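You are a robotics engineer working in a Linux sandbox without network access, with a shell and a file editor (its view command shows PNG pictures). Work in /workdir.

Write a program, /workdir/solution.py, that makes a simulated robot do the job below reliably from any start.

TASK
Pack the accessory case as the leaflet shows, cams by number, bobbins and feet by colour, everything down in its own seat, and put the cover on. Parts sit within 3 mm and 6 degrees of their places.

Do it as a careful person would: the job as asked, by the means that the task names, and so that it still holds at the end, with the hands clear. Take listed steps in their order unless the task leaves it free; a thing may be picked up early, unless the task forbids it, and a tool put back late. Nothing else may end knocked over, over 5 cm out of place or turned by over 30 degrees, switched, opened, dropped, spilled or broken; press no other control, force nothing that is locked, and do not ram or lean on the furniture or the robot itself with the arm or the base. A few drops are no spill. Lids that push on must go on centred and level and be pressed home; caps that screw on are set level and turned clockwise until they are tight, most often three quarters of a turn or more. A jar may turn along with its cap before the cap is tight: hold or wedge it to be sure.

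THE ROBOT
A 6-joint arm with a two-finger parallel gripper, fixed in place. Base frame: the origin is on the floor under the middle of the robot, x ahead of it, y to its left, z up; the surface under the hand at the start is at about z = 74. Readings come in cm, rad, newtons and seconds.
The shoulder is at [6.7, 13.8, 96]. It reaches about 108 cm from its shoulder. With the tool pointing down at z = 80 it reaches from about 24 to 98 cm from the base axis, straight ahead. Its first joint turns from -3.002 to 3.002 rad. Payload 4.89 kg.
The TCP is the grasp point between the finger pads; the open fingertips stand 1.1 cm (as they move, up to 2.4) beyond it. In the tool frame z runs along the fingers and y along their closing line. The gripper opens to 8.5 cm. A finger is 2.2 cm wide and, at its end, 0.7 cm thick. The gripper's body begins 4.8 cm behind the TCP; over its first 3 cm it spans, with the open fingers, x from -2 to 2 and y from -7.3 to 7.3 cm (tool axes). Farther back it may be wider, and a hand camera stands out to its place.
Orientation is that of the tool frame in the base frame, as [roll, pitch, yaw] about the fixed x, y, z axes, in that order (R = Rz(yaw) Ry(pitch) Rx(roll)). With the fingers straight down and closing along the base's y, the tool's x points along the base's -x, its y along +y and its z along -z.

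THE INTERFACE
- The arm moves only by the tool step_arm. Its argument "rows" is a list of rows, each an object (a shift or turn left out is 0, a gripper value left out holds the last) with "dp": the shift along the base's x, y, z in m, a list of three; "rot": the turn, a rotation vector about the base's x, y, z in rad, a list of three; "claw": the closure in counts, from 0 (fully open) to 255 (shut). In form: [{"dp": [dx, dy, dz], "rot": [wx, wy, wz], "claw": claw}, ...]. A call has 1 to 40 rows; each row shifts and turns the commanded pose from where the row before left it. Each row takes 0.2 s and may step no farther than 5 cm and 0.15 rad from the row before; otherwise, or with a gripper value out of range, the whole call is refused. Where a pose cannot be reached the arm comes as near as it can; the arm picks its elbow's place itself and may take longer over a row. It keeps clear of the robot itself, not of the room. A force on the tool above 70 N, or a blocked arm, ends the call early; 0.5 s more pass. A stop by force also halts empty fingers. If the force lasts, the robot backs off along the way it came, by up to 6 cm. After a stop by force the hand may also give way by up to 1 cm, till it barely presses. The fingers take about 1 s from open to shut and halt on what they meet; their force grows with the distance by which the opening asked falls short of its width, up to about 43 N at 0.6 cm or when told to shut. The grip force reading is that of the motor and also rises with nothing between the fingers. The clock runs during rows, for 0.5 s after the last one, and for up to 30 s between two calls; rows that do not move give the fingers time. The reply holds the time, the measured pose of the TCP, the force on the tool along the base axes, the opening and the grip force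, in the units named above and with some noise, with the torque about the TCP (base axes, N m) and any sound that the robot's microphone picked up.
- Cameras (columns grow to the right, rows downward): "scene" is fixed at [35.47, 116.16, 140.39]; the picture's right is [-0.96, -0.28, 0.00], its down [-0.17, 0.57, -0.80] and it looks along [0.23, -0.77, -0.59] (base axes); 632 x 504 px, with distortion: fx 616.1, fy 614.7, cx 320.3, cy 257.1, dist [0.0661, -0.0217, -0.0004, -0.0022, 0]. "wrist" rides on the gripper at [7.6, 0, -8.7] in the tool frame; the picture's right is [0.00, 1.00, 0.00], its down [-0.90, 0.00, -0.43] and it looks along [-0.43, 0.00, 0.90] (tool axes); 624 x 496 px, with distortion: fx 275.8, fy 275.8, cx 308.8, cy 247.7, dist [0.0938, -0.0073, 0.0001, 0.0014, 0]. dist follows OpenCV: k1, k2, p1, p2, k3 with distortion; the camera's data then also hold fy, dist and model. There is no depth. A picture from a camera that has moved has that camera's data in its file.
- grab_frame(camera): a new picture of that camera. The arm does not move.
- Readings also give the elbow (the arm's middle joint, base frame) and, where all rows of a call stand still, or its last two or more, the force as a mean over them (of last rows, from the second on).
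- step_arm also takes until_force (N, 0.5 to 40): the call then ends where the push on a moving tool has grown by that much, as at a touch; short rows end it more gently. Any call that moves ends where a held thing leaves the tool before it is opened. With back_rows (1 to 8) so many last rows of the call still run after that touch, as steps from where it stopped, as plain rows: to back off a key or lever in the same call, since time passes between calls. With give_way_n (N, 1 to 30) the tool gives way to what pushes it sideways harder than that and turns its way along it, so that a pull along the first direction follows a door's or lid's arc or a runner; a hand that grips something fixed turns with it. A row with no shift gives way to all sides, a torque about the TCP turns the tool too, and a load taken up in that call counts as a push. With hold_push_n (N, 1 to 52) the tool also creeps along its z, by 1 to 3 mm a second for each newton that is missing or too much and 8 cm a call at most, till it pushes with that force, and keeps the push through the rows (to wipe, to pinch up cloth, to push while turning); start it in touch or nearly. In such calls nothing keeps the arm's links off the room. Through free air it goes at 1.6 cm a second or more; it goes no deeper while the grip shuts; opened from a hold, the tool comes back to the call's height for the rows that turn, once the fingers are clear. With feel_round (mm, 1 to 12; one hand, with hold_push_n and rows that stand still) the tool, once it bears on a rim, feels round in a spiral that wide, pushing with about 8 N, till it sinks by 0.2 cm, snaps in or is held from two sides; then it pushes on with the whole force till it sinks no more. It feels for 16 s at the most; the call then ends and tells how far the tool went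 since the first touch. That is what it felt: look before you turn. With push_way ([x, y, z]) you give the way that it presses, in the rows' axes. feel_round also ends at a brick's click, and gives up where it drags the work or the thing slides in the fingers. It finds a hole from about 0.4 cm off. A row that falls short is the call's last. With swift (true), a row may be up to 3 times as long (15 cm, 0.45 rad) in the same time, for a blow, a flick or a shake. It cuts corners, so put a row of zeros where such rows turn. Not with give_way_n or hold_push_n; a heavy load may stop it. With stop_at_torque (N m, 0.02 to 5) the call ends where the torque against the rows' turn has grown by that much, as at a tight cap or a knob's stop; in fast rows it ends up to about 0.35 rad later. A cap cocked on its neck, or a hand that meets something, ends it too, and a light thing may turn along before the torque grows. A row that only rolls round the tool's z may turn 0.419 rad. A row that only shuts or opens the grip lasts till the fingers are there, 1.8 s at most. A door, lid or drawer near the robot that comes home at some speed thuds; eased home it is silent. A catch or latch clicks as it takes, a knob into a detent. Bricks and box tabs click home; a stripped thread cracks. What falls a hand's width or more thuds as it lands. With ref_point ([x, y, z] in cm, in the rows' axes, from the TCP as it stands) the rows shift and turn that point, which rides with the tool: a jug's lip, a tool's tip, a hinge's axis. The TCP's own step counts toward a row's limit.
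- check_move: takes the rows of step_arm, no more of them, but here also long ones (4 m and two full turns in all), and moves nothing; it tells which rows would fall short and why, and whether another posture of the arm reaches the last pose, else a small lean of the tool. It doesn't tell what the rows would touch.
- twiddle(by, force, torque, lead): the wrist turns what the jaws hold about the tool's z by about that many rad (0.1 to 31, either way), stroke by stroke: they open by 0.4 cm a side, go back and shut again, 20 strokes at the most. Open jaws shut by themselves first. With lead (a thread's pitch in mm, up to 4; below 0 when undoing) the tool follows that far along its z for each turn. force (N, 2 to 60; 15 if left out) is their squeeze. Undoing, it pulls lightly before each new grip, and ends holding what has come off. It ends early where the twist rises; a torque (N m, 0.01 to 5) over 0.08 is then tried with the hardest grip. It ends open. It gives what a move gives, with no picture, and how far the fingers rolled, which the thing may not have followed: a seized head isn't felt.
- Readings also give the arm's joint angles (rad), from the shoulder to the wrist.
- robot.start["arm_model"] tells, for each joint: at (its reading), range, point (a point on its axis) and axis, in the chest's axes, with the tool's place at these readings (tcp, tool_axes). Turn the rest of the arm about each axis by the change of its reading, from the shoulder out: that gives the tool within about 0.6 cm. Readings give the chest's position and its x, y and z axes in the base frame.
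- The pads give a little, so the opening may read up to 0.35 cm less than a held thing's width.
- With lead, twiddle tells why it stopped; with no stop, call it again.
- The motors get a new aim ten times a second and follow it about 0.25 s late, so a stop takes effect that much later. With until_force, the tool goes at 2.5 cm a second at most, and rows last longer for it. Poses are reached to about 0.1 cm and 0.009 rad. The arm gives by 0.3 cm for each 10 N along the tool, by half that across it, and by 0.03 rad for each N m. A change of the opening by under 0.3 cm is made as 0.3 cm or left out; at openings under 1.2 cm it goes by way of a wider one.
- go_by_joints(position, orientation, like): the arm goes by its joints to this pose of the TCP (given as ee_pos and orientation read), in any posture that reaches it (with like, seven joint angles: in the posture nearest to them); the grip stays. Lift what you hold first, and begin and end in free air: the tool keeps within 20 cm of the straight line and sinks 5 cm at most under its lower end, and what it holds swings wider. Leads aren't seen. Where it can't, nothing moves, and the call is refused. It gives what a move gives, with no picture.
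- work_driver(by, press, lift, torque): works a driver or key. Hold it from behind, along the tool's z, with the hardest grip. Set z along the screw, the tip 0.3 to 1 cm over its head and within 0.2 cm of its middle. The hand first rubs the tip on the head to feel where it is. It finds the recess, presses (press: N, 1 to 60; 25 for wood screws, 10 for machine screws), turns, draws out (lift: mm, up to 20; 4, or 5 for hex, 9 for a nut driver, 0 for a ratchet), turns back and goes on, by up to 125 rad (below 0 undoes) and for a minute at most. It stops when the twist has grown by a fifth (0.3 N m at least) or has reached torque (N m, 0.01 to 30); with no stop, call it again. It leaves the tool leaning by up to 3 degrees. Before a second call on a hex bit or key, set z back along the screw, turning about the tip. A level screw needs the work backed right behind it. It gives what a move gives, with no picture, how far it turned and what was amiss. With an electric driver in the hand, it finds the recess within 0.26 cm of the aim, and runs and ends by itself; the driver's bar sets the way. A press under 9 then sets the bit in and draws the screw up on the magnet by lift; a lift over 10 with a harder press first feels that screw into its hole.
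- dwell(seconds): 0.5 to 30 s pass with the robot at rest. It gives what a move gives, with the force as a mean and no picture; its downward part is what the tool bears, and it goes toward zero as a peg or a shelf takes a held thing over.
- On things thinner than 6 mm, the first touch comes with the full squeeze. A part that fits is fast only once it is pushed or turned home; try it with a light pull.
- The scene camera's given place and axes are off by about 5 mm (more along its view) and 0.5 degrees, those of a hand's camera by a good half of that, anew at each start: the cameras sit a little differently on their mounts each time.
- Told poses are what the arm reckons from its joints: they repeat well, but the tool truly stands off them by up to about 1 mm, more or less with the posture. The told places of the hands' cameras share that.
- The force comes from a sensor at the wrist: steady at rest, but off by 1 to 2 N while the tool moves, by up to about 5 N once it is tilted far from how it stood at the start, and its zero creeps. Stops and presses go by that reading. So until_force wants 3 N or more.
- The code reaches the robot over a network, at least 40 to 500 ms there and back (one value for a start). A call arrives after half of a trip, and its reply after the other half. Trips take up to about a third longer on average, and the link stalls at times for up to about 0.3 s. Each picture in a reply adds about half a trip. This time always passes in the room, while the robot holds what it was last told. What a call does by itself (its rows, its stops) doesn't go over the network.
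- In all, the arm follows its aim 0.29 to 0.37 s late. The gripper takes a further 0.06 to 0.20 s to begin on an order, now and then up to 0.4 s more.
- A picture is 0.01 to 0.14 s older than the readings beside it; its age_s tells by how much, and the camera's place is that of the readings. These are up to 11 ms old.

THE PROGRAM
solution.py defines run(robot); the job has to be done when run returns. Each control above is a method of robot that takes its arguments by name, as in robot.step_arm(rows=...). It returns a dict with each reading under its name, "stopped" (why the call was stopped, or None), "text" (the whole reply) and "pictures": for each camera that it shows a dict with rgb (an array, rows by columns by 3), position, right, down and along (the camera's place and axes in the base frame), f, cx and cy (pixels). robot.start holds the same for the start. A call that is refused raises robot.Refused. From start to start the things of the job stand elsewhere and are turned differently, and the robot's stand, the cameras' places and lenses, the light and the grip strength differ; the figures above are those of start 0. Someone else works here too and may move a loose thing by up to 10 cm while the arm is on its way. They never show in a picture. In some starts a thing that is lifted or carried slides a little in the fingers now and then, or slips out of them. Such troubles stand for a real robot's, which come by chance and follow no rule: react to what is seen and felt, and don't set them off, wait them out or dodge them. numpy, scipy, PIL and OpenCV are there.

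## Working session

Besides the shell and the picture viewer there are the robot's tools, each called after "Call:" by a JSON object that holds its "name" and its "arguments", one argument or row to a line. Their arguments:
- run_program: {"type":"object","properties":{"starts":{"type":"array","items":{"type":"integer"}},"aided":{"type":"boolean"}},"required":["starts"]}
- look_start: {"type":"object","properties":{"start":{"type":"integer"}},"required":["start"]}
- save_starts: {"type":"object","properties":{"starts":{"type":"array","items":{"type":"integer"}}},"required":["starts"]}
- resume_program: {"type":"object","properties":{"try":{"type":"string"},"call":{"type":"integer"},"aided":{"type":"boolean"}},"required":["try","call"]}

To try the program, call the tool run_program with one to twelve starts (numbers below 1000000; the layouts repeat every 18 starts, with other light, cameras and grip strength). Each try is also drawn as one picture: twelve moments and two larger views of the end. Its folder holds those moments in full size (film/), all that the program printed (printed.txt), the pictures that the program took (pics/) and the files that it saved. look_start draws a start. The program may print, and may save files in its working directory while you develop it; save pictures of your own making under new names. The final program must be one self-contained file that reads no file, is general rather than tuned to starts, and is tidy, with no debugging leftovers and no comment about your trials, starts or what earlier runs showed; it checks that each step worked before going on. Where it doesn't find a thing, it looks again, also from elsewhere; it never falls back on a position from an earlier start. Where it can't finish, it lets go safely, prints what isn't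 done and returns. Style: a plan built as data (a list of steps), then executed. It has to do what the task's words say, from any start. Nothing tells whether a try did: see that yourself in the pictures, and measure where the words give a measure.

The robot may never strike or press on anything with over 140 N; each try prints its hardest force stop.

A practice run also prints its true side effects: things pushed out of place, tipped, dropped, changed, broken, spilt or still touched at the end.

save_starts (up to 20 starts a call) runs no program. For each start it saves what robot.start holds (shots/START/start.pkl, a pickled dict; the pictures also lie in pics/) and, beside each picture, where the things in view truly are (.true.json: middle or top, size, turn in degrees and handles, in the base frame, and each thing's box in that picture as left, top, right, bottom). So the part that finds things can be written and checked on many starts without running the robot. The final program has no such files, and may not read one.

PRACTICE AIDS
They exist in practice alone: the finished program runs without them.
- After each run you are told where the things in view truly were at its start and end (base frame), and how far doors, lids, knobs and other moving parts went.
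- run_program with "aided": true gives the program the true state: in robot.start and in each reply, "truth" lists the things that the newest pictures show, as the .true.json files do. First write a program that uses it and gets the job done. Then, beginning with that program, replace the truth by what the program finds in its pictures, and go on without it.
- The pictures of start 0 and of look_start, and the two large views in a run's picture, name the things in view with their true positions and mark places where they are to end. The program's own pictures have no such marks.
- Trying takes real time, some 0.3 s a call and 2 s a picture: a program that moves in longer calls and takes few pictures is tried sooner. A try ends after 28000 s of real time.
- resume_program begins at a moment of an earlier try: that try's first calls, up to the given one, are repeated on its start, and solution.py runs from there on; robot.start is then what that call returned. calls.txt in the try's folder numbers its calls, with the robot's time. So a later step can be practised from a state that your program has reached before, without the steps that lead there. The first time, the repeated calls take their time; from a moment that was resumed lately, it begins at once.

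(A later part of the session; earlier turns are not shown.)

View /workdir/pics/m_scene_0.png

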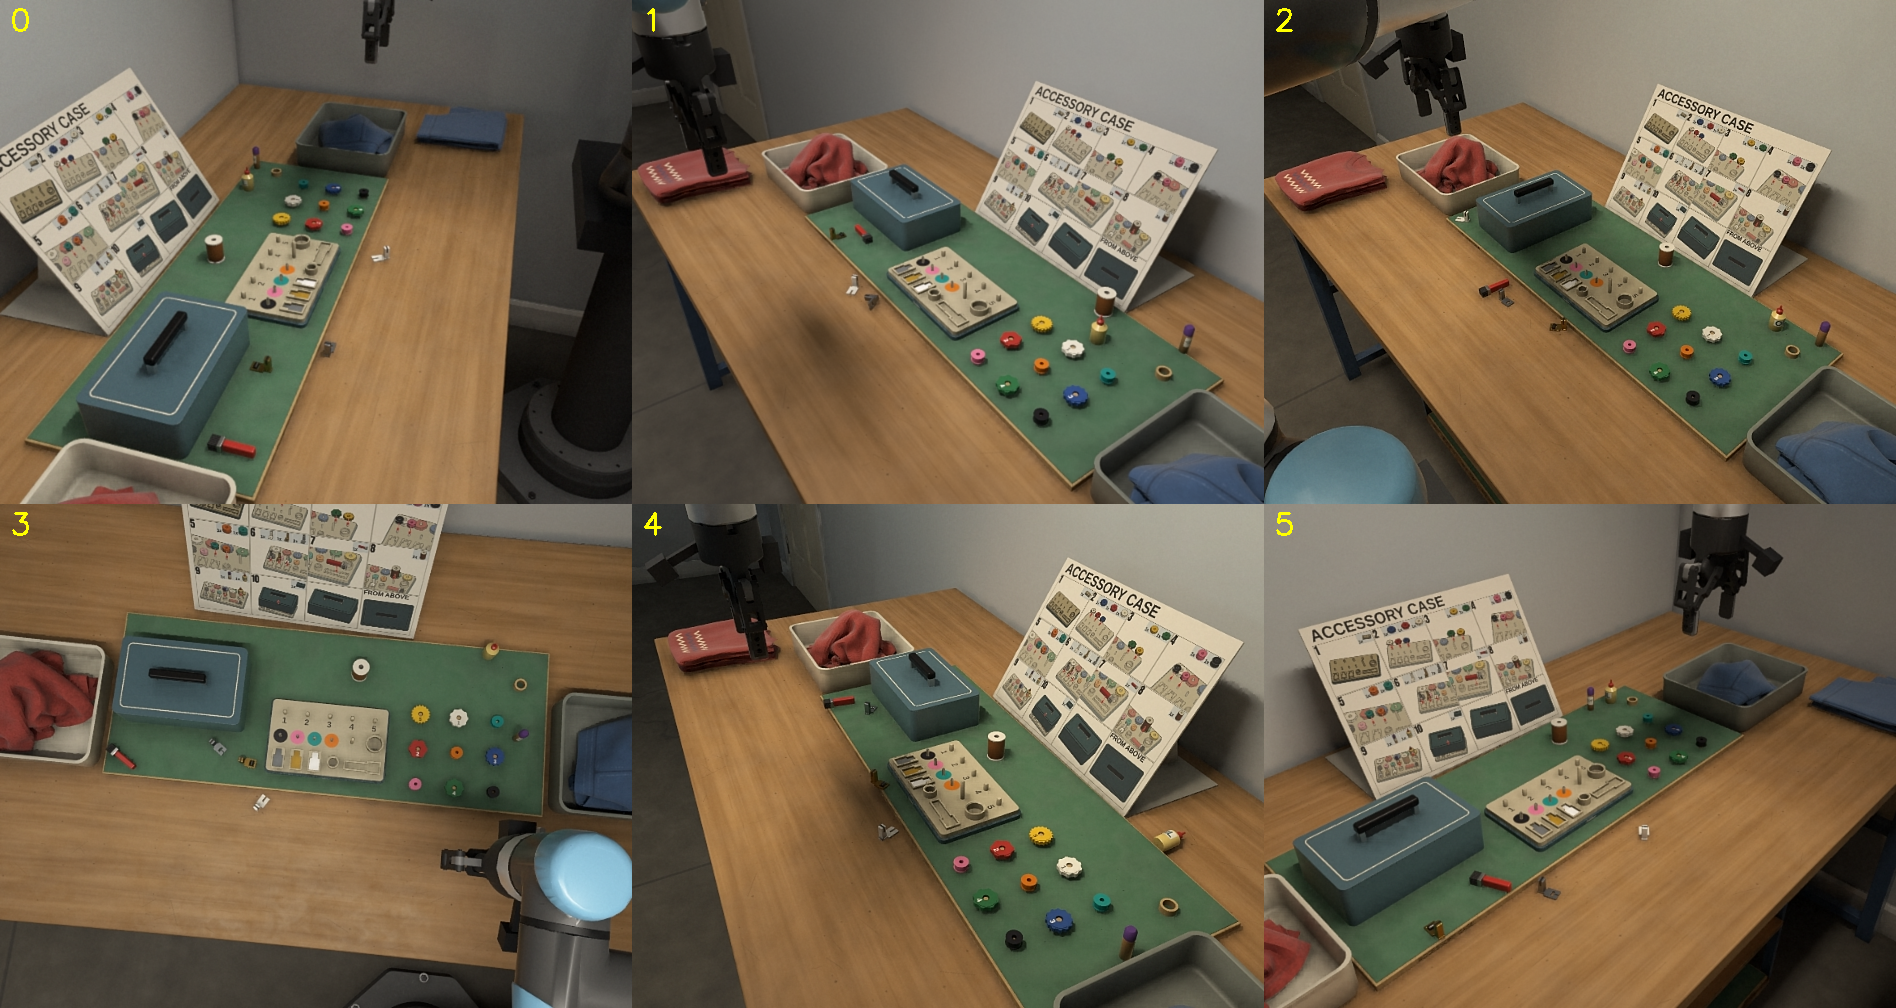

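View /workdir/pics/m_scene_1.png

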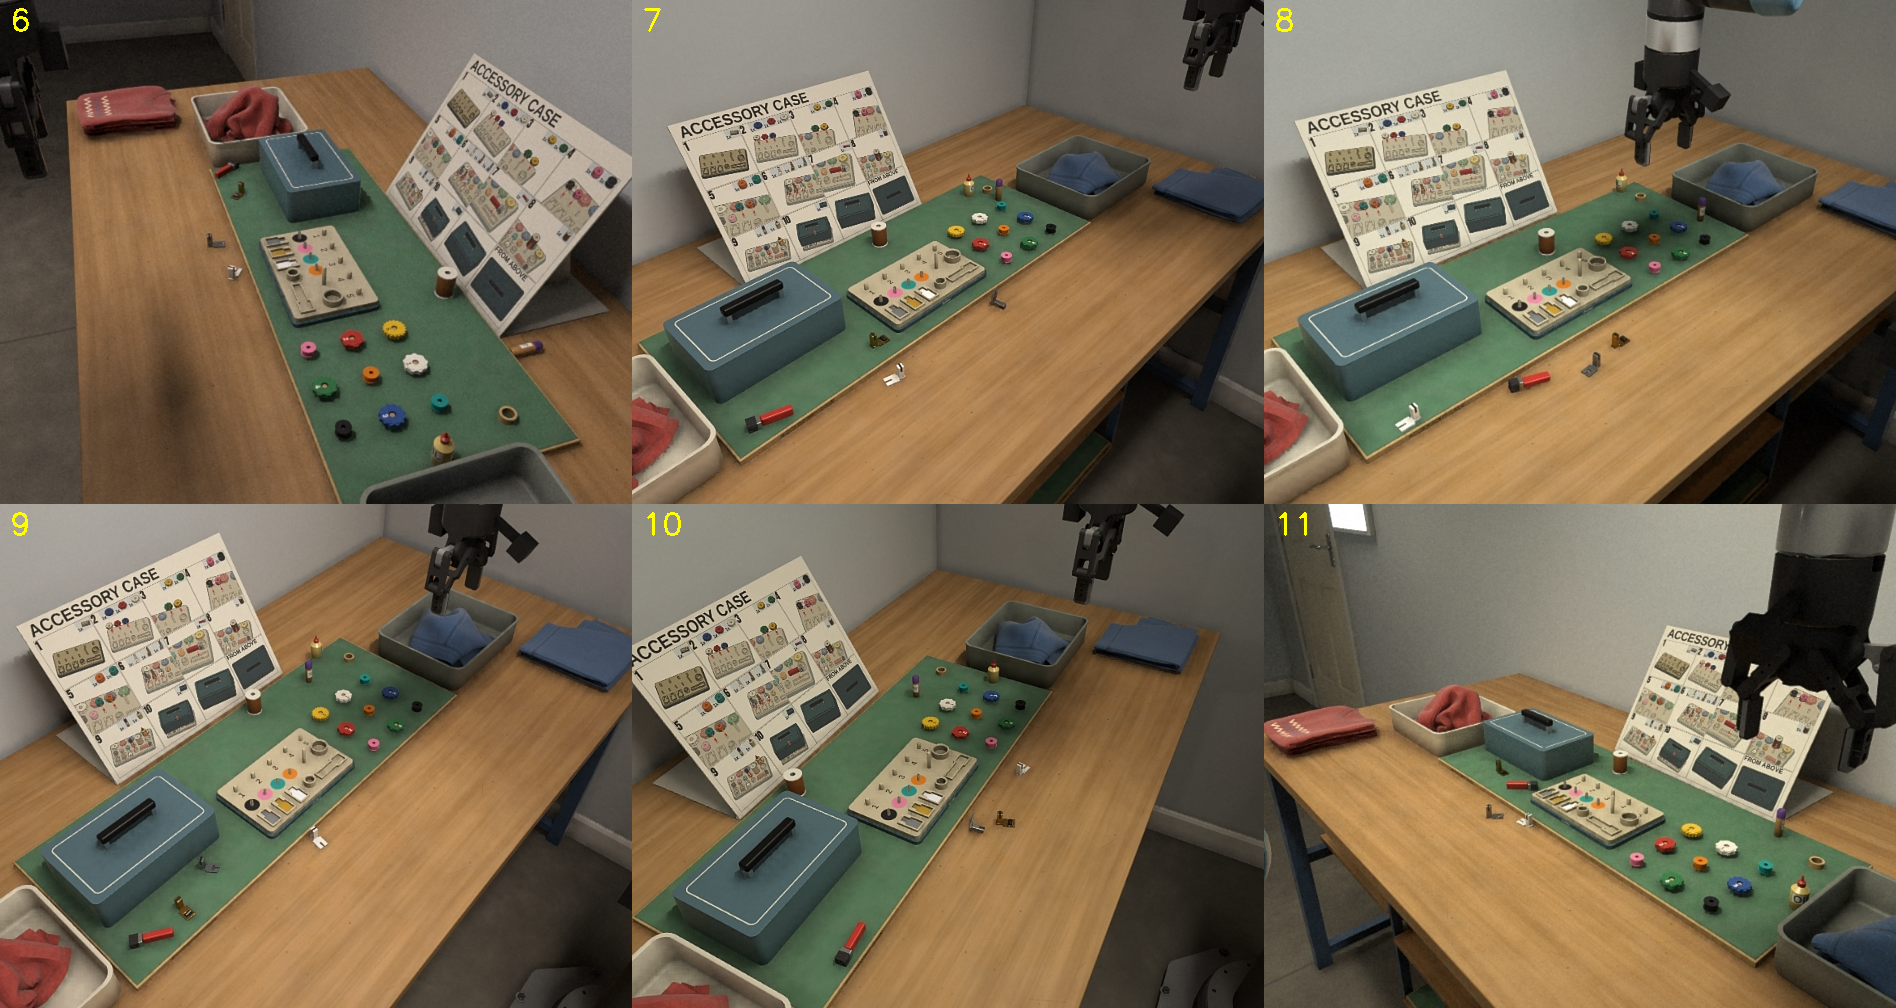

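View /workdir/pics/m_scene_2.png

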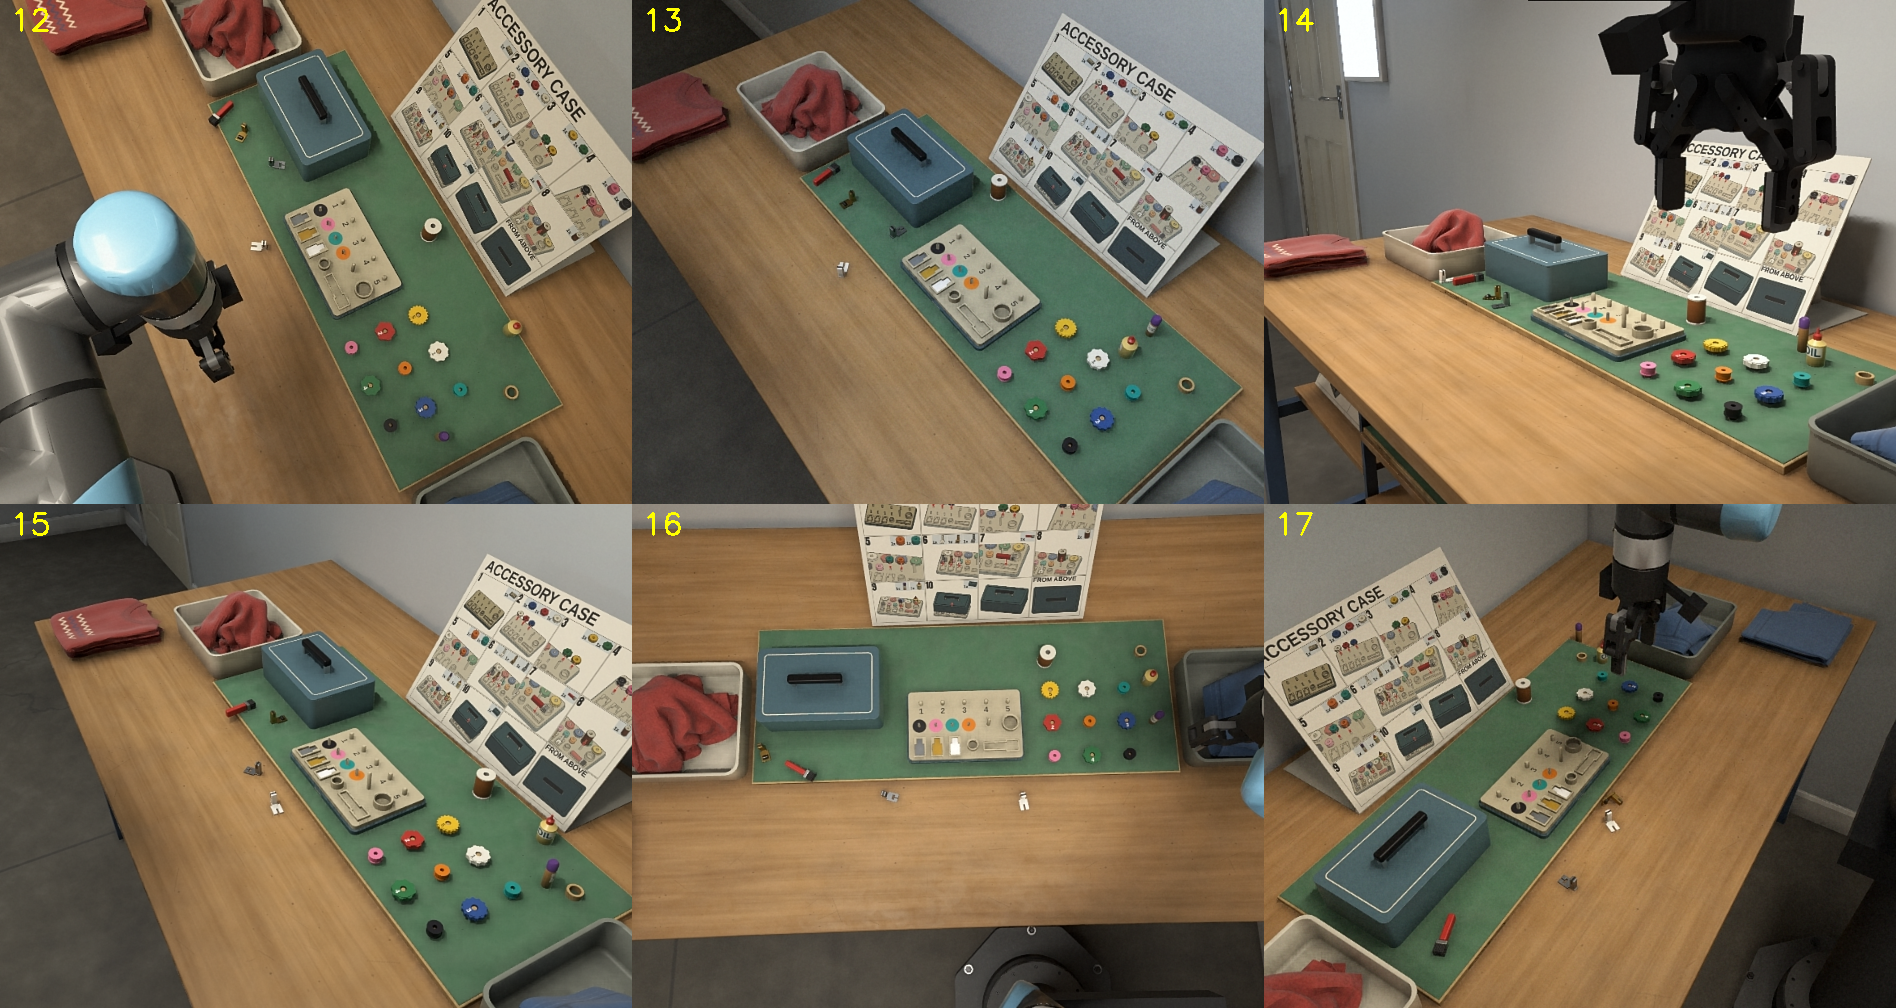

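```bash
cd /workdir; python3 -c "
import pickle, json, numpy as np, cv2
for s in range(18):
    seen={}
    for cam in ['scene','wrist']:
        for t in json.load(open(f'shots/{s}/pics/000_{cam}.true.json'))['things']:
            seen[(t['name'],tuple(t['centre']))]=t
    T=list(seen.values())
    c=[t for t in T if t['name']=='wound bobbin'][-1]
    g=np.array([t['centre'] for t in T if t['name'] in('wound bobbin','stitch cam')])
    o=g.mean(0)
    print(s,len(T),'grid',o[:2].round(1),' | '.join('%s (%.1f,%.1f,%.1f) y%d t%d'%(t['name'].split()[0][:5],t['centre'][0]-o[0],t['centre'][1]-o[1],t['centre'][2],t['yaw'],t['tilt']) for t in T if t['name'] not in('wound bobbin','stitch cam')))
"
```

```text
0 16 grid [64.5 15.5] zigza (-11.4,36.6,75.2) y3 t0 | rolle (-3.5,44.0,76.4) y90 t0 | glide (-14.1,11.4,75.2) y120 t0 | waxed (13.8,21.4,77.3) y149 t0 | oiler (17.6,-3.5,77.8) y130 t0 | needl (19.2,-12.7,77.7) y132 t0 | race (-5.0,58.0,75.9) y0 t0
1 16 grid [74.5 -4.5] zigza (-12.7,30.3,74.6) y122 t99 | rolle (-8.1,51.4,76.4) y87 t0 | glide (-12.9,35.5,75.2) y-48 t0 | waxed (17.9,4.1,77.3) y41 t0 | oiler (11.8,-0.2,77.8) y150 t0 | needl (20.9,-9.4,77.7) y-11 t0 | race (-3.8,48.7,75.9) y-93 t0
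2 16 grid [59.5  5.5] zigza (-14.9,32.2,75.2) y8 t0 | rolle (-11.6,20.1,75.2) y-137 t0 | glide (-7.6,60.1,76.4) y-143 t0 | waxed (15.9,19.8,77.3) y39 t0 | oiler (17.3,-5.5,77.8) y-12 t0 | needl (19.5,-12.7,77.7) y131 t0 | race (-14.6,36.3,74.7) y174 t0
3 16 grid [74.5 10.5] zigza (-3.2,43.4,76.4) y-36 t0 | rolle (-5.4,37.7,76.4) y-7 t0 | glide (-12.6,34.5,75.2) y58 t0 | waxed (13.4,18.8,77.3) y8 t0 | oiler (19.6,-4.9,77.8) y77 t0 | needl (4.0,-10.9,77.7) y-61 t0 | race (-6.8,60.1,75.9) y56 t0
4 16 grid [64.5 10.5] zigza (-3.0,52.9,76.4) y134 t0 | rolle (-9.8,30.2,76.4) y29 t0 | glide (-12.6,19.4,75.2) y110 t0 | waxed (11.3,28.6,77.3) y40 t0 | oiler (23.9,-1.1,75.2) y-88 t89 | needl (4.5,-14.2,77.7) y101 t0 | race (-7.6,57.8,75.9) y171 t0
5 16 grid [64.5 15.5] zigza (-12.9,38.4,75.2) y-70 t0 | rolle (-8.3,53.9,76.4) y89 t0 | glide (-14.4,19.1,75.2) y41 t0 | waxed (14.2,10.1,77.3) y113 t0 | oiler (17.8,-8.4,77.8) y159 t0 | needl (18.5,-3.0,77.7) y-154 t0 | race (-7.0,43.7,75.9) y24 t0
6 16 grid [74.5 10.5] zigza (-13.6,38.2,75.2) y81 t0 | rolle (-6.5,51.3,76.4) y-49 t0 | glide (-12.3,29.1,75.2) y146 t0 | waxed (17.8,13.0,77.3) y-60 t0 | oiler (3.3,-13.9,77.8) y-99 t0 | needl (23.5,-1.0,74.7) y-91 t90 | race (-6.9,60.6,75.9) y36 t0
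7 16 grid [69.5 10.5] zigza (-13.2,16.8,75.5) y101 t93 | rolle (-6.2,37.8,76.4) y-3 t0 | glide (-12.9,40.5,75.2) y165 t0 | waxed (15.2,19.6,77.3) y58 t0 | oiler (16.2,-7.1,77.8) y-54 t0 | needl (9.9,-10.0,77.7) y58 t0 | race (-7.4,57.5,75.9) y72 t0
8 16 grid [59.5 15.5] zigza (-16.4,31.3,75.2) y-174 t0 | rolle (-15.0,24.2,75.2) y1 t0 | glide (-8.5,56.7,76.4) y-177 t0 | waxed (11.5,16.9,77.3) y41 t0 | oiler (19.8,-11.0,77.8) y157 t0 | needl (-0.2,-13.5,77.7) y-95 t0 | race (-12.7,40.1,74.7) y74 t90
9 16 grid [69.5  5.5] zigza (-3.1,44.6,76.4) y-54 t0 | rolle (-6.0,51.9,76.4) y-90 t0 | glide (-12.0,29.0,75.2) y-99 t0 | waxed (17.8,13.9,77.3) y-126 t0 | oiler (20.3,-7.5,77.8) y-14 t0 | needl (15.7,0.1,77.7) y-92 t0 | race (-6.0,57.7,75.9) y56 t0
10 16 grid [74.5  5.5] zigza (-12.7,25.3,74.6) y-163 t99 | rolle (-16.5,22.5,75.2) y-67 t0 | glide (-13.8,9.2,75.2) y-10 t0 | waxed (17.3,33.9,77.3) y-2 t0 | oiler (2.8,-13.8,77.8) y0 t0 | needl (14.3,-0.7,77.7) y-173 t0 | race (-8.0,53.3,75.9) y96 t0
11 16 grid [74.5  0.5] zigza (-13.7,35.6,75.2) y52 t0 | rolle (-3.8,48.1,76.4) y0 t0 | glide (-11.1,29.9,75.2) y-173 t0 | waxed (14.7,32.3,77.3) y-77 t0 | oiler (3.1,-14.3,77.8) y-40 t0 | needl (17.3,-2.5,77.7) y34 t0 | race (-4.8,39.5,75.9) y-43 t0
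12 16 grid [79.5  0.5] zigza (-3.2,44.9,76.4) y59 t0 | rolle (-6.5,53.8,76.4) y-54 t0 | glide (-13.0,31.5,75.2) y-121 t0 | waxed (16.0,19.6,77.3) y-136 t0 | oiler (19.6,-2.1,77.8) y107 t0 | needl (-0.2,-12.0,77.7) y94 t0 | race (-8.2,59.7,75.9) y-155 t0
13 16 grid [79.5  0.5] zigza (-3.0,40.3,76.4) y94 t0 | rolle (-6.0,51.9,76.4) y-90 t0 | glide (-14.9,40.1,75.2) y137 t0 | waxed (17.4,36.2,77.3) y-54 t0 | oiler (11.3,-1.6,77.8) y-178 t0 | needl (16.9,-1.6,77.7) y-90 t0 | race (-5.8,60.1,75.9) y13 t0
14 16 grid [74.5  0.5] zigza (-7.3,42.4,76.4) y-105 t0 | rolle (-6.3,47.0,76.4) y-138 t0 | glide (-7.7,61.1,76.4) y91 t0 | waxed (13.2,16.9,77.3) y-49 t0 | oiler (14.0,-4.0,77.8) y-90 t0 | needl (16.4,-0.3,77.7) y139 t0 | race (-5.0,58.0,75.9) y0 t0
15 16 grid [74.5  5.5] zigza (-13.6,34.6,75.2) y-141 t0 | rolle (-4.1,44.6,76.4) y90 t0 | glide (-14.0,24.9,75.2) y-7 t0 | waxed (16.4,10.7,77.3) y-179 t0 | oiler (17.9,-1.6,77.8) y-70 t0 | needl (11.9,-8.0,77.7) y31 t0 | race (-9.1,50.8,75.9) y7 t0
16 16 grid [64.5 -4.5] zigza (-12.9,38.0,75.2) y-17 t0 | rolle (-4.3,61.2,76.4) y-73 t0 | glide (-14.7,13.0,75.2) y-81 t0 | waxed (12.9,7.5,77.3) y83 t0 | oiler (8.1,-11.8,77.8) y138 t0 | needl (0.0,-12.1,77.7) y-162 t0 | race (-7.8,54.4,75.9) y-121 t0
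17 16 grid [64.5  0.5] zigza (-14.2,38.8,75.2) y83 t0 | rolle (-11.9,21.0,74.6) y-13 t99 | glide (-14.0,25.1,75.2) y-119 t0 | waxed (16.7,6.9,77.3) y-132 t0 | oiler (9.9,-12.8,77.8) y-100 t0 | needl (18.8,-17.5,76.5) y29 t0 | race (-4.6,55.8,75.9) y111 t0
```

```bash
cd /workdir; cat > base.py <<'EOF'
import numpy as np, cv2, pickle, time
from scipy.spatial.transform import Rotation as Rot

def R_of(o): return Rot.from_euler('xyz', o).as_matrix()
DOWN = np.array([[-1.,0,0],[0,1,0],[0,0,-1]])
def Rz(a): return Rot.from_euler('z', a).as_matrix()
def Ry(a): return Rot.from_euler('y', a).as_matrix()
def Rx(a): return Rot.from_euler('x', a).as_matrix()

class A:
    def __init__(s, robot):
        s.r=robot; s.last=robot.start
        s.p=np.array(robot.start['ee_pos'],float); s.R=R_of(robot.start['orientation']); s.n=0
    def go(s,p,R=None,step=4.5,rstep=0.14,**kw):
        R=s.R if R is None else R
        p=np.array(p,float)
        d=p-s.p; w=Rot.from_matrix(R@s.R.T).as_rotvec()
        n=int(max(1,np.ceil(np.linalg.norm(d)/step),np.ceil(np.linalg.norm(w)/rstep)))
        rows=[{'dp':list(d/n/100),'rot':list(w/n)} for _ in range(n)]
        for i in range(0,n,40):
            s.last=s.r.step_arm(rows=rows[i:i+40],**kw)
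        s.p=p; s.R=R
        return s.last
    def claw(s,c,n=1):
        s.last=s.r.step_arm(rows=[{'claw':int(c)}]*n); return s.last
    def snap(s,name,cam='wrist'):
        r=s.r.grab_frame(camera=cam)
        pickle.dump(r,open(f'{name}.pkl','wb'))
        return r
EOF
cat base.py > solution.py; cat >> solution.py <<'EOF'

def run(robot):
    a=A(robot)
    r=a.go([60,30,106],DOWN)
    print(r['text']); print(r.keys(), r['pictures'].keys())
    a.snap('a0')
    # leaflet
    for i,(x,y,z,t) in enumerate([(72,38,100,-0.45),(78,46,98,-0.4),(78,38,98,-0.4),(78,30,98,-0.4),(74,46,90,-0.4),(74,38,90,-0.4),(74,30,90,-0.4)]):
        r=a.go([x,y,z],Ry(t)@DOWN); print(r['text'])
        a.snap(f'l{i}')
    a.go([60,38,100],DOWN)
    for i,(x,y,z,t) in enumerate([(62,38,92,0.44),(62,33,84,0.44),(62,43,84,0.44),(62,38,86,0.0)]):
        r=a.go([x,y,z],Ry(t)@DOWN); print(r['text'])
        a.snap(f'c{i}')
EOF
```

```text
(no output)
```

Call:
{"name": "run_program", "arguments": {
  "starts": [0],
  "aided": true
}}

```text
start 0: the program ran to its end; ended at 31 s after 25 calls; force stops 0; side effects: none; picture: runs/003_start0/film.png
truly, at the start (base frame, cm): stitch cam middle [71.0, 15.5, 76.2], turned -90.0 degrees; stitch cam middle [64.5, 22.5, 76.2], turned -90.0 degrees; stitch cam middle [64.5, 8.5, 76.2], turned -90.0 degrees; stitch cam middle [58.0, 15.5, 76.2], turned -90.0 degrees; stitch cam middle [71.0, 22.5, 76.2], turned -90.0 degrees; wound bobbin middle [58.0, 8.5, 76.2], turned -90.0 degrees; wound bobbin middle [58.0, 22.5, 76.2], turned -90.0 degrees; wound bobbin middle [71.0, 8.5, 76.2], turned -90.0 degrees; wound bobbin middle [64.5, 15.5, 76.2], turned -90.0 degrees; zigzag foot middle [53.1, 52.1, 75.2], turned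 3.0 degrees; roller foot middle [61.0, 59.5, 76.4], turned 90.0 degrees; glide foot middle [50.4, 26.9, 75.2], turned 120.0 degrees; waxed thread reel middle [78.3, 36.9, 77.3], turned 149.0 degrees; oiler middle [82.1, 12.0, 77.8], turned 130.0 degrees; needle tube middle [83.7, 2.8, 77.7], turned 132.0 degrees; race brush middle [59.5, 73.5, 75.9], turned 0.0 degrees
truly, at the end (base frame, cm): stitch cam middle [71.0, 15.5, 76.2], turned -90.0 degrees; stitch cam middle [64.5, 22.5, 76.2], turned -90.0 degrees; stitch cam middle [64.5, 8.5, 76.2], turned -90.0 degrees; stitch cam middle [58.0, 15.5, 76.2], turned -90.0 degrees; stitch cam middle [71.0, 22.5, 76.2], turned -90.0 degrees; wound bobbin middle [58.0, 8.5, 76.2], turned -90.0 degrees; wound bobbin middle [58.0, 22.5, 76.2], turned -90.0 degrees; wound bobbin middle [64.5, 15.5, 76.2], turned -90.0 degrees; zigzag foot middle [53.1, 52.1, 75.2], turned 3.0 degrees; roller foot middle [61.0, 59.5, 76.4], turned 90.0 degrees; glide foot middle [50.4, 26.9, 75.2], turned 120.0 degrees; waxed thread reel middle [78.3, 36.9, 77.3], turned 149.0 degrees; oiler middle [82.1, 12.0, 77.8], turned 130.0 degrees; needle tube middle [83.7, 2.8, 77.7], turned 132.0 degrees; race brush middle [59.5, 73.5, 75.9], turned 0.0 degrees; accessory case cover middle [71.5, 65.5, 80.0], turned -90.0 degrees
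 0.8]
wrist_torque: [-0.12, 0.26, -0.03]
finger_gap: 8.53
gripper_force: 0.2
joint angles: [0.382, 0.66, 0.0, 1.477, 2.513, 1.716, 0.358]
elbow: [29.91, 10.41, 129.6]
joints allow a turn about the tool's z of: [2.618, -3.316]
chest position: [-0.0, 0.02, 96.01]
chest axes: [[1.0, -0.0001, 0.0], [0.0001, 1.0, 0.0001], [0.0, -0.0001, 1.0]]
time: 17.2
ee_pos: [74.01, 29.97, 90.0]
orientation: [3.138, 0.403, 3.137]
contact_force: [2.1, 1.1, 0.4]
wrist_torque: [-0.15, 0.31, -0.06]
finger_gap: 8.53
gripper_force: 0.0
joint angles: [0.267, 0.583, 0.0, 1.616, 2.59, 1.674, 0.251]
elbow: [28.4, 6.9, 131.5]
joints allow a turn about the tool's z of: [2.793, -3.316]
chest position: [-0.0, 0.03, 96.01]
chest axes: [[1.0, 0.0, 0.0], [0.0, 1.0, 0.0], [0.0, 0.0, 1.0]]
time: 21.5
ee_pos: [62.04, 38.01, 91.93]
orientation: [-3.138, -0.438, 3.14]
contact_force: [-2.3, -0.7, -1.2]
wrist_torque: [0.09, -0.22, -0.06]
finger_gap: 8.53
gripper_force: 0.0
joint angles: [0.346, 0.724, 0.0, 1.101, 1.41, 1.429, 0.316]
elbow: [32.3, 10.19, 127.8]
joints allow a turn about the tool's z of: [2.618, -3.316]
chest position: [0.02, 0.03, 96.01]
chest axes: [[1.0, -0.0001, -0.0001], [0.0001, 1.0, -0.0001], [0.0001, 0.0001, 1.0]]
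time: 23.7
ee_pos: [62.03, 32.97, 83.96]
orientation: [-3.14, -0.44, 3.14]
contact_force: [-2.5, -0.6, -0.9]
wrist_torque: [0.06, -0.28, -0.04]
finger_gap: 8.53
gripper_force: 0.0
joint angles: [0.279, 0.738, 0.0, 1.293, 1.607, 1.454, 0.255]
elbow: [33.3, 8.59, 127.4]
joints allow a turn about the tool's z of: [2.793, -3.316]
chest position: [-0.0, 0.03, 96.01]
chest axes: [[1.0, 0.0, 0.0], [0.0, 1.0, 0.0], [0.0, 0.0, 1.0]]
time: 26.7
ee_pos: [62.08, 42.93, 83.94]
orientation: [-3.14, -0.438, 3.14]
contact_force: [-2.8, -1.0, -1.3]
wrist_torque: [0.12, -0.3, -0.09]
finger_gap: 8.53
gripper_force: 0.1
joint angles: [0.405, 0.857, 0.0, 1.08, 1.529, 1.405, 0.37]
elbow: [35.3, 13.29, 123.79]
joints allow a turn about the tool's z of: [2.618, -3.316]
chest position: [-0.0, 0.03, 96.01]
chest axes: [[1.0, 0.0, 0.0], [0.0, 1.0, 0.0], [0.0, 0.0, 1.0]]
time: 29.9
ee_pos: [62.01, 37.97, 85.88]
orientation: [-3.14, -0.002, 3.14]
contact_force: [0.0, -0.2, -0.3]
wrist_torque: [0.05, -0.01, -0.03]
finger_gap: 8.53
gripper_force: 0.1
joint angles: [0.398, 0.586, 0.0, 1.559, 2.142, 1.573, 0.398]
elbow: [27.41, 9.71, 131.41]
joints allow a turn about the tool's z of: [2.618, -3.316]
chest position: [-0.0, 0.03, 96.01]
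chest axes: [[1.0, 0.0, 0.0], [0.0, 1.0, 0.0], [0.0, 0.0, 1.0]]
```

```bash
cd /workdir; ls runs/003_start0 runs/003_start0/pics runs/003_start0/film; head -20 runs/003_start0/printed.txt; cat runs/003_start0/calls.txt
```

```text
runs/003_start0:
a0.pkl
c0.pkl
c1.pkl
c2.pkl
c3.pkl
calls.txt
film
film.png
l0.pkl
l1.pkl
l2.pkl
l3.pkl
l4.pkl
l5.pkl
l6.pkl
pics
printed.txt
solution.py

runs/003_start0/film:
00_0s.png
01_0s.png
02_7s.png
03_7s.png
04_13s.png
05_13s.png
06_20s.png
07_20s.png
08_27s.png
09_27s.png
10_31s.png
11_31s.png

runs/003_start0/pics:
000_scene.json
000_scene.png
000_wrist.json
000_wrist.png
002_wrist.json
002_wrist.png
004_wrist.json
004_wrist.png
007_wrist.json
007_wrist.png
009_wrist.json
009_wrist.png
011_wrist.json
011_wrist.png
014_wrist.json
014_wrist.png
016_wrist.json
016_wrist.png
018_wrist.json
018_wrist.png
022_wrist.json
022_wrist.png
024_wrist.json
024_wrist.png
027_wrist.json
027_wrist.png
029_wrist.json
029_wrist.png
time: 2.0
ee_pos: [60.04, 30.0, 105.95]
orientation: [-3.14, -0.002, -3.142]
contact_force: [0.1, -0.4, 0.1]
wrist_torque: [0.03, -0.01, -0.03]
finger_gap: 8.53
gripper_force: 0.0
joint angles: [0.288, 0.281, 0.0, 1.461, 1.74, 1.573, 0.288]
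elbow: [17.11, 4.02, 136.8]
joints allow a turn about the tool's z of: [2.618, -3.316]
chest position: [-0.0, 0.03, 96.01]
chest axes: [[1.0, 0.0001, 0.0], [-0.0001, 1.0, 0.0], [0.0, 0.0, 1.0]]
dict_keys(['stopped', 'text', 'time', 'ee_pos', 'orientation', 'contact_force', 'wrist_torque', 'finger_gap', 'gripper_force', 'joint angles', 'elbow', "joints allow a turn about the tool's z of", 'chest position', 'chest axes', 'truth', 'pictures']) dict_keys([])
time: 4.4
ee_pos: [71.98, 38.0, 99.99]
orientation: [-3.138, 0.445, 3.142]
contact_force: [2.1, 0.3, 0.3]
wrist_torque: [-0.01, 0.27, 0.01]
finger_gap: 8.53
gripper_force: 0.1
1 2.0 s step_arm
2 2.4 s grab_frame
3 4.4 s step_arm
4 4.7 s grab_frame
5 6.6 s step_arm
6 6.9 s grab_frame
7 8.5 s step_arm
8 8.9 s grab_frame
9 10.5 s step_arm
10 10.9 s grab_frame
11 13.1 s step_arm
12 13.4 s grab_frame
13 15.2 s step_arm
14 15.6 s grab_frame
15 17.2 s step_arm
16 17.5 s grab_frame
17 19.7 s step_arm
18 21.5 s step_arm
19 21.9 s grab_frame
20 23.7 s step_arm
21 24.1 s grab_frame
22 26.7 s step_arm
23 27.1 s grab_frame
24 29.9 s step_arm
25 30.3 s grab_frame
```

View /workdir/runs/003_start0/film.png

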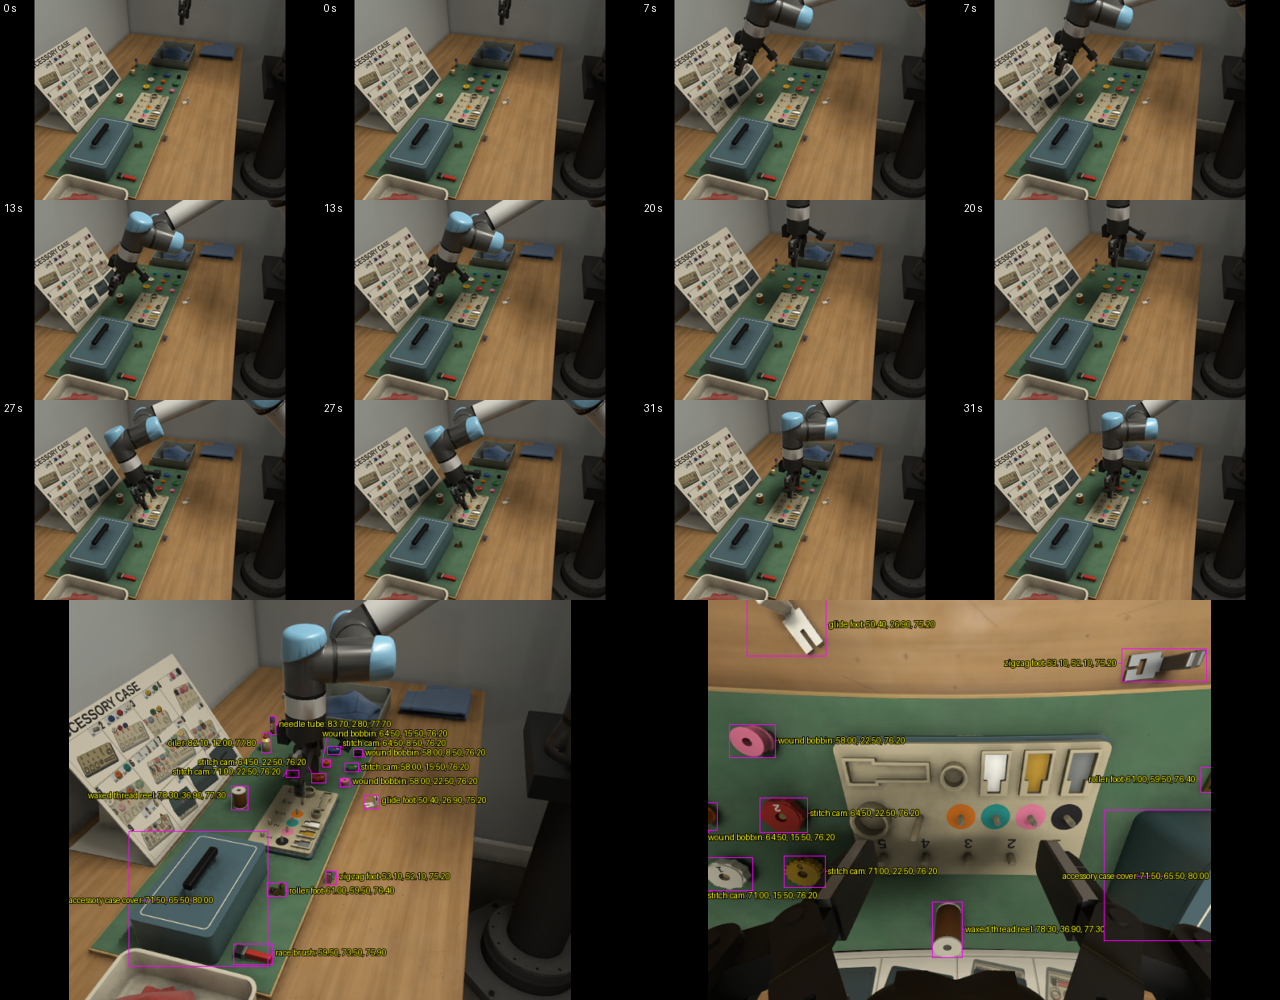

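```bash
cd /workdir; cat > lib.py <<'EOF'
import pickle, numpy as np, cv2, json
def load(p):
    d=pickle.load(open(p,'rb')); return d
def pic(p,cam='wrist'):
    return load(p)['pictures'][cam]
def proj(c,P):
    P=np.asarray(P,float); d=P-c['position']
    x=d@c['right']; y=d@c['down']; z=d@c['along']
    x=x/z;y=y/z; k1,k2,p1,p2,k3=c['dist']; r2=x*x+y*y
    g=1+k1*r2+k2*r2*r2+k3*r2**3
    xd=x*g+2*p1*x*y+p2*(r2+2*x*x); yd=y*g+p1*(r2+2*y*y)+2*p2*x*y
    return np.stack([c['f']*xd+c['cx'],c['fy']*yd+c['cy']],-1)
def ortho(c,o,u,v,w,h,res):
    U,V=np.meshgrid(np.arange(int(w/res))*res,np.arange(int(h/res))*res)
    P=np.array(o)+U[...,None]*np.array(u)+V[...,None]*np.array(v)
    q=proj(c,P).astype(np.float32)
    return cv2.remap(c['rgb'],q[...,0],q[...,1],cv2.INTER_CUBIC)
def save(n,im): cv2.imwrite(f'/workdir/pics/{n}.png',im[:,:,::-1] if im.ndim==3 else im)
EOF
python3 -c "
from lib import *
ims=[cv2.rotate(pic(f'runs/003_start0/l{i}.pkl')['rgb'],cv2.ROTATE_180) for i in range(7)]
save('t',np.vstack([np.hstack(ims[1:4]),np.hstack(ims[4:7])]))
save('t2',cv2.resize(ims[0],None,fx=2,fy=2,interpolation=cv2.INTER_CUBIC))
"
```

```text
(no output)
```

View /workdir/pics/t.png

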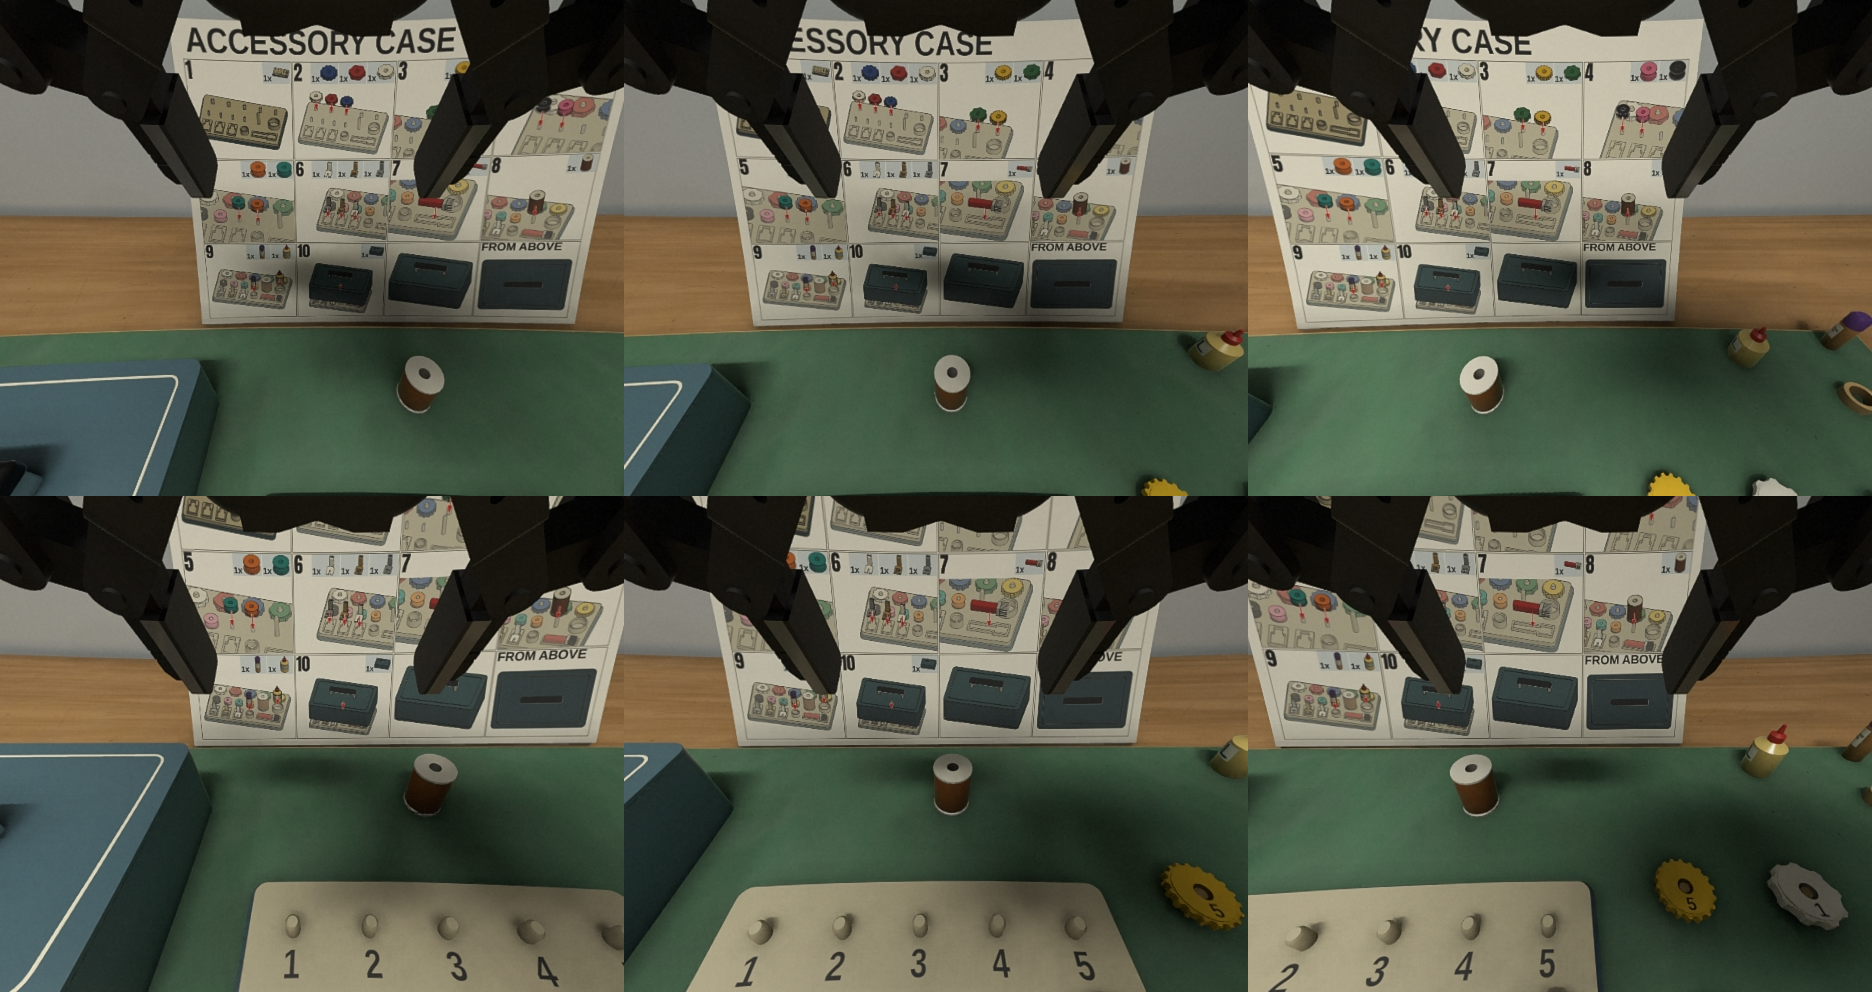

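```bash
cd /workdir; python3 -c "
from lib import *
ims=[cv2.rotate(pic(f'runs/003_start0/{n}.pkl')['rgb'],cv2.ROTATE_180) for n in ['c0','c1','c2','c3']]
save('t',cv2.resize(np.vstack([np.hstack(ims[0:2]),np.hstack(ims[2:4])]),None,fx=1.5,fy=1.5,interpolation=cv2.INTER_CUBIC))
print(json.dumps(load('runs/003_start0/c0.pkl')['truth']))
"
```

```text
[{"name": "stitch cam", "centre": [71.0, 15.5, 76.2], "size": [3.3, 3.3, 0.8], "yaw": -90.0, "tilt": 0, "foot_top_z": [75.8, 76.6]}, {"name": "stitch cam", "centre": [64.5, 22.5, 76.2], "size": [3.3, 3.3, 0.8], "yaw": -90.0, "tilt": 0, "foot_top_z": [75.8, 76.6]}, {"name": "stitch cam", "centre": [64.5, 8.5, 76.2], "size": [3.3, 3.3, 0.8], "yaw": -90.0, "tilt": 0, "foot_top_z": [75.8, 76.6]}, {"name": "stitch cam", "centre": [58.0, 15.5, 76.2], "size": [3.3, 3.3, 0.8], "yaw": -90.0, "tilt": 0, "foot_top_z": [75.8, 76.6]}, {"name": "stitch cam", "centre": [71.0, 22.5, 76.2], "size": [3.3, 3.3, 0.8], "yaw": -90.0, "tilt": 0, "foot_top_z": [75.8, 76.6]}, {"name": "wound bobbin", "centre": [58.0, 8.5, 76.2], "size": [2.1, 2.1, 1.1], "yaw": -90.0, "tilt": 0, "foot_top_z": [75.7, 76.8]}, {"name": "wound bobbin", "centre": [58.0, 22.5, 76.2], "size": [2.1, 2.1, 1.1], "yaw": -90.0, "tilt": 0, "foot_top_z": [75.7, 76.8]}, {"name": "wound bobbin", "centre": [71.0, 8.5, 76.2], "size": [2.1, 2.1, 1.1], "yaw": -90.0, "tilt": 0, "foot_top_z": [75.7, 76.8]}, {"name": "wound bobbin", "centre": [64.5, 15.5, 76.2], "size": [2.1, 2.1, 1.1], "yaw": -90.0, "tilt": 0, "foot_top_z": [75.7, 76.8]}, {"name": "zigzag foot", "centre": [53.1, 52.1, 75.2], "size": [1.6, 3.1, 2.4], "yaw": 3.0, "tilt": 0, "foot_top_z": [74.0, 76.4]}, {"name": "roller foot", "centre": [61.0, 59.5, 76.4], "size": [1.6, 3.1, 2.4], "yaw": 90.0, "tilt": 0, "foot_top_z": [75.2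, 77.6]}, {"name": "glide foot", "centre": [50.4, 26.9, 75.2], "size": [1.6, 3.1, 2.4], "yaw": 120.0, "tilt": 0, "foot_top_z": [74.0, 76.4]}, {"name": "waxed thread reel", "centre": [78.3, 36.9, 77.3], "size": [3.0, 3.0, 4.2], "yaw": 149.0, "tilt": 0, "foot_top_z": [75.2, 79.4]}, {"name": "oiler", "centre": [82.1, 12.0, 77.8], "size": [2.4, 2.4, 5.2], "yaw": 130.0, "tilt": 0, "foot_top_z": [75.2, 80.4]}, {"name": "needle tube", "centre": [83.7, 2.8, 77.7], "size": [1.5, 1.5, 5.0], "yaw": 132.0, "tilt": 0, "foot_top_z": [75.2, 80.2]}, {"name": "race brush", "centre": [59.5, 73.5, 75.9], "size": [6.0, 1.6, 1.4], "yaw": 0.0, "tilt": 0, "foot_top_z": [75.2, 76.6]}]
```

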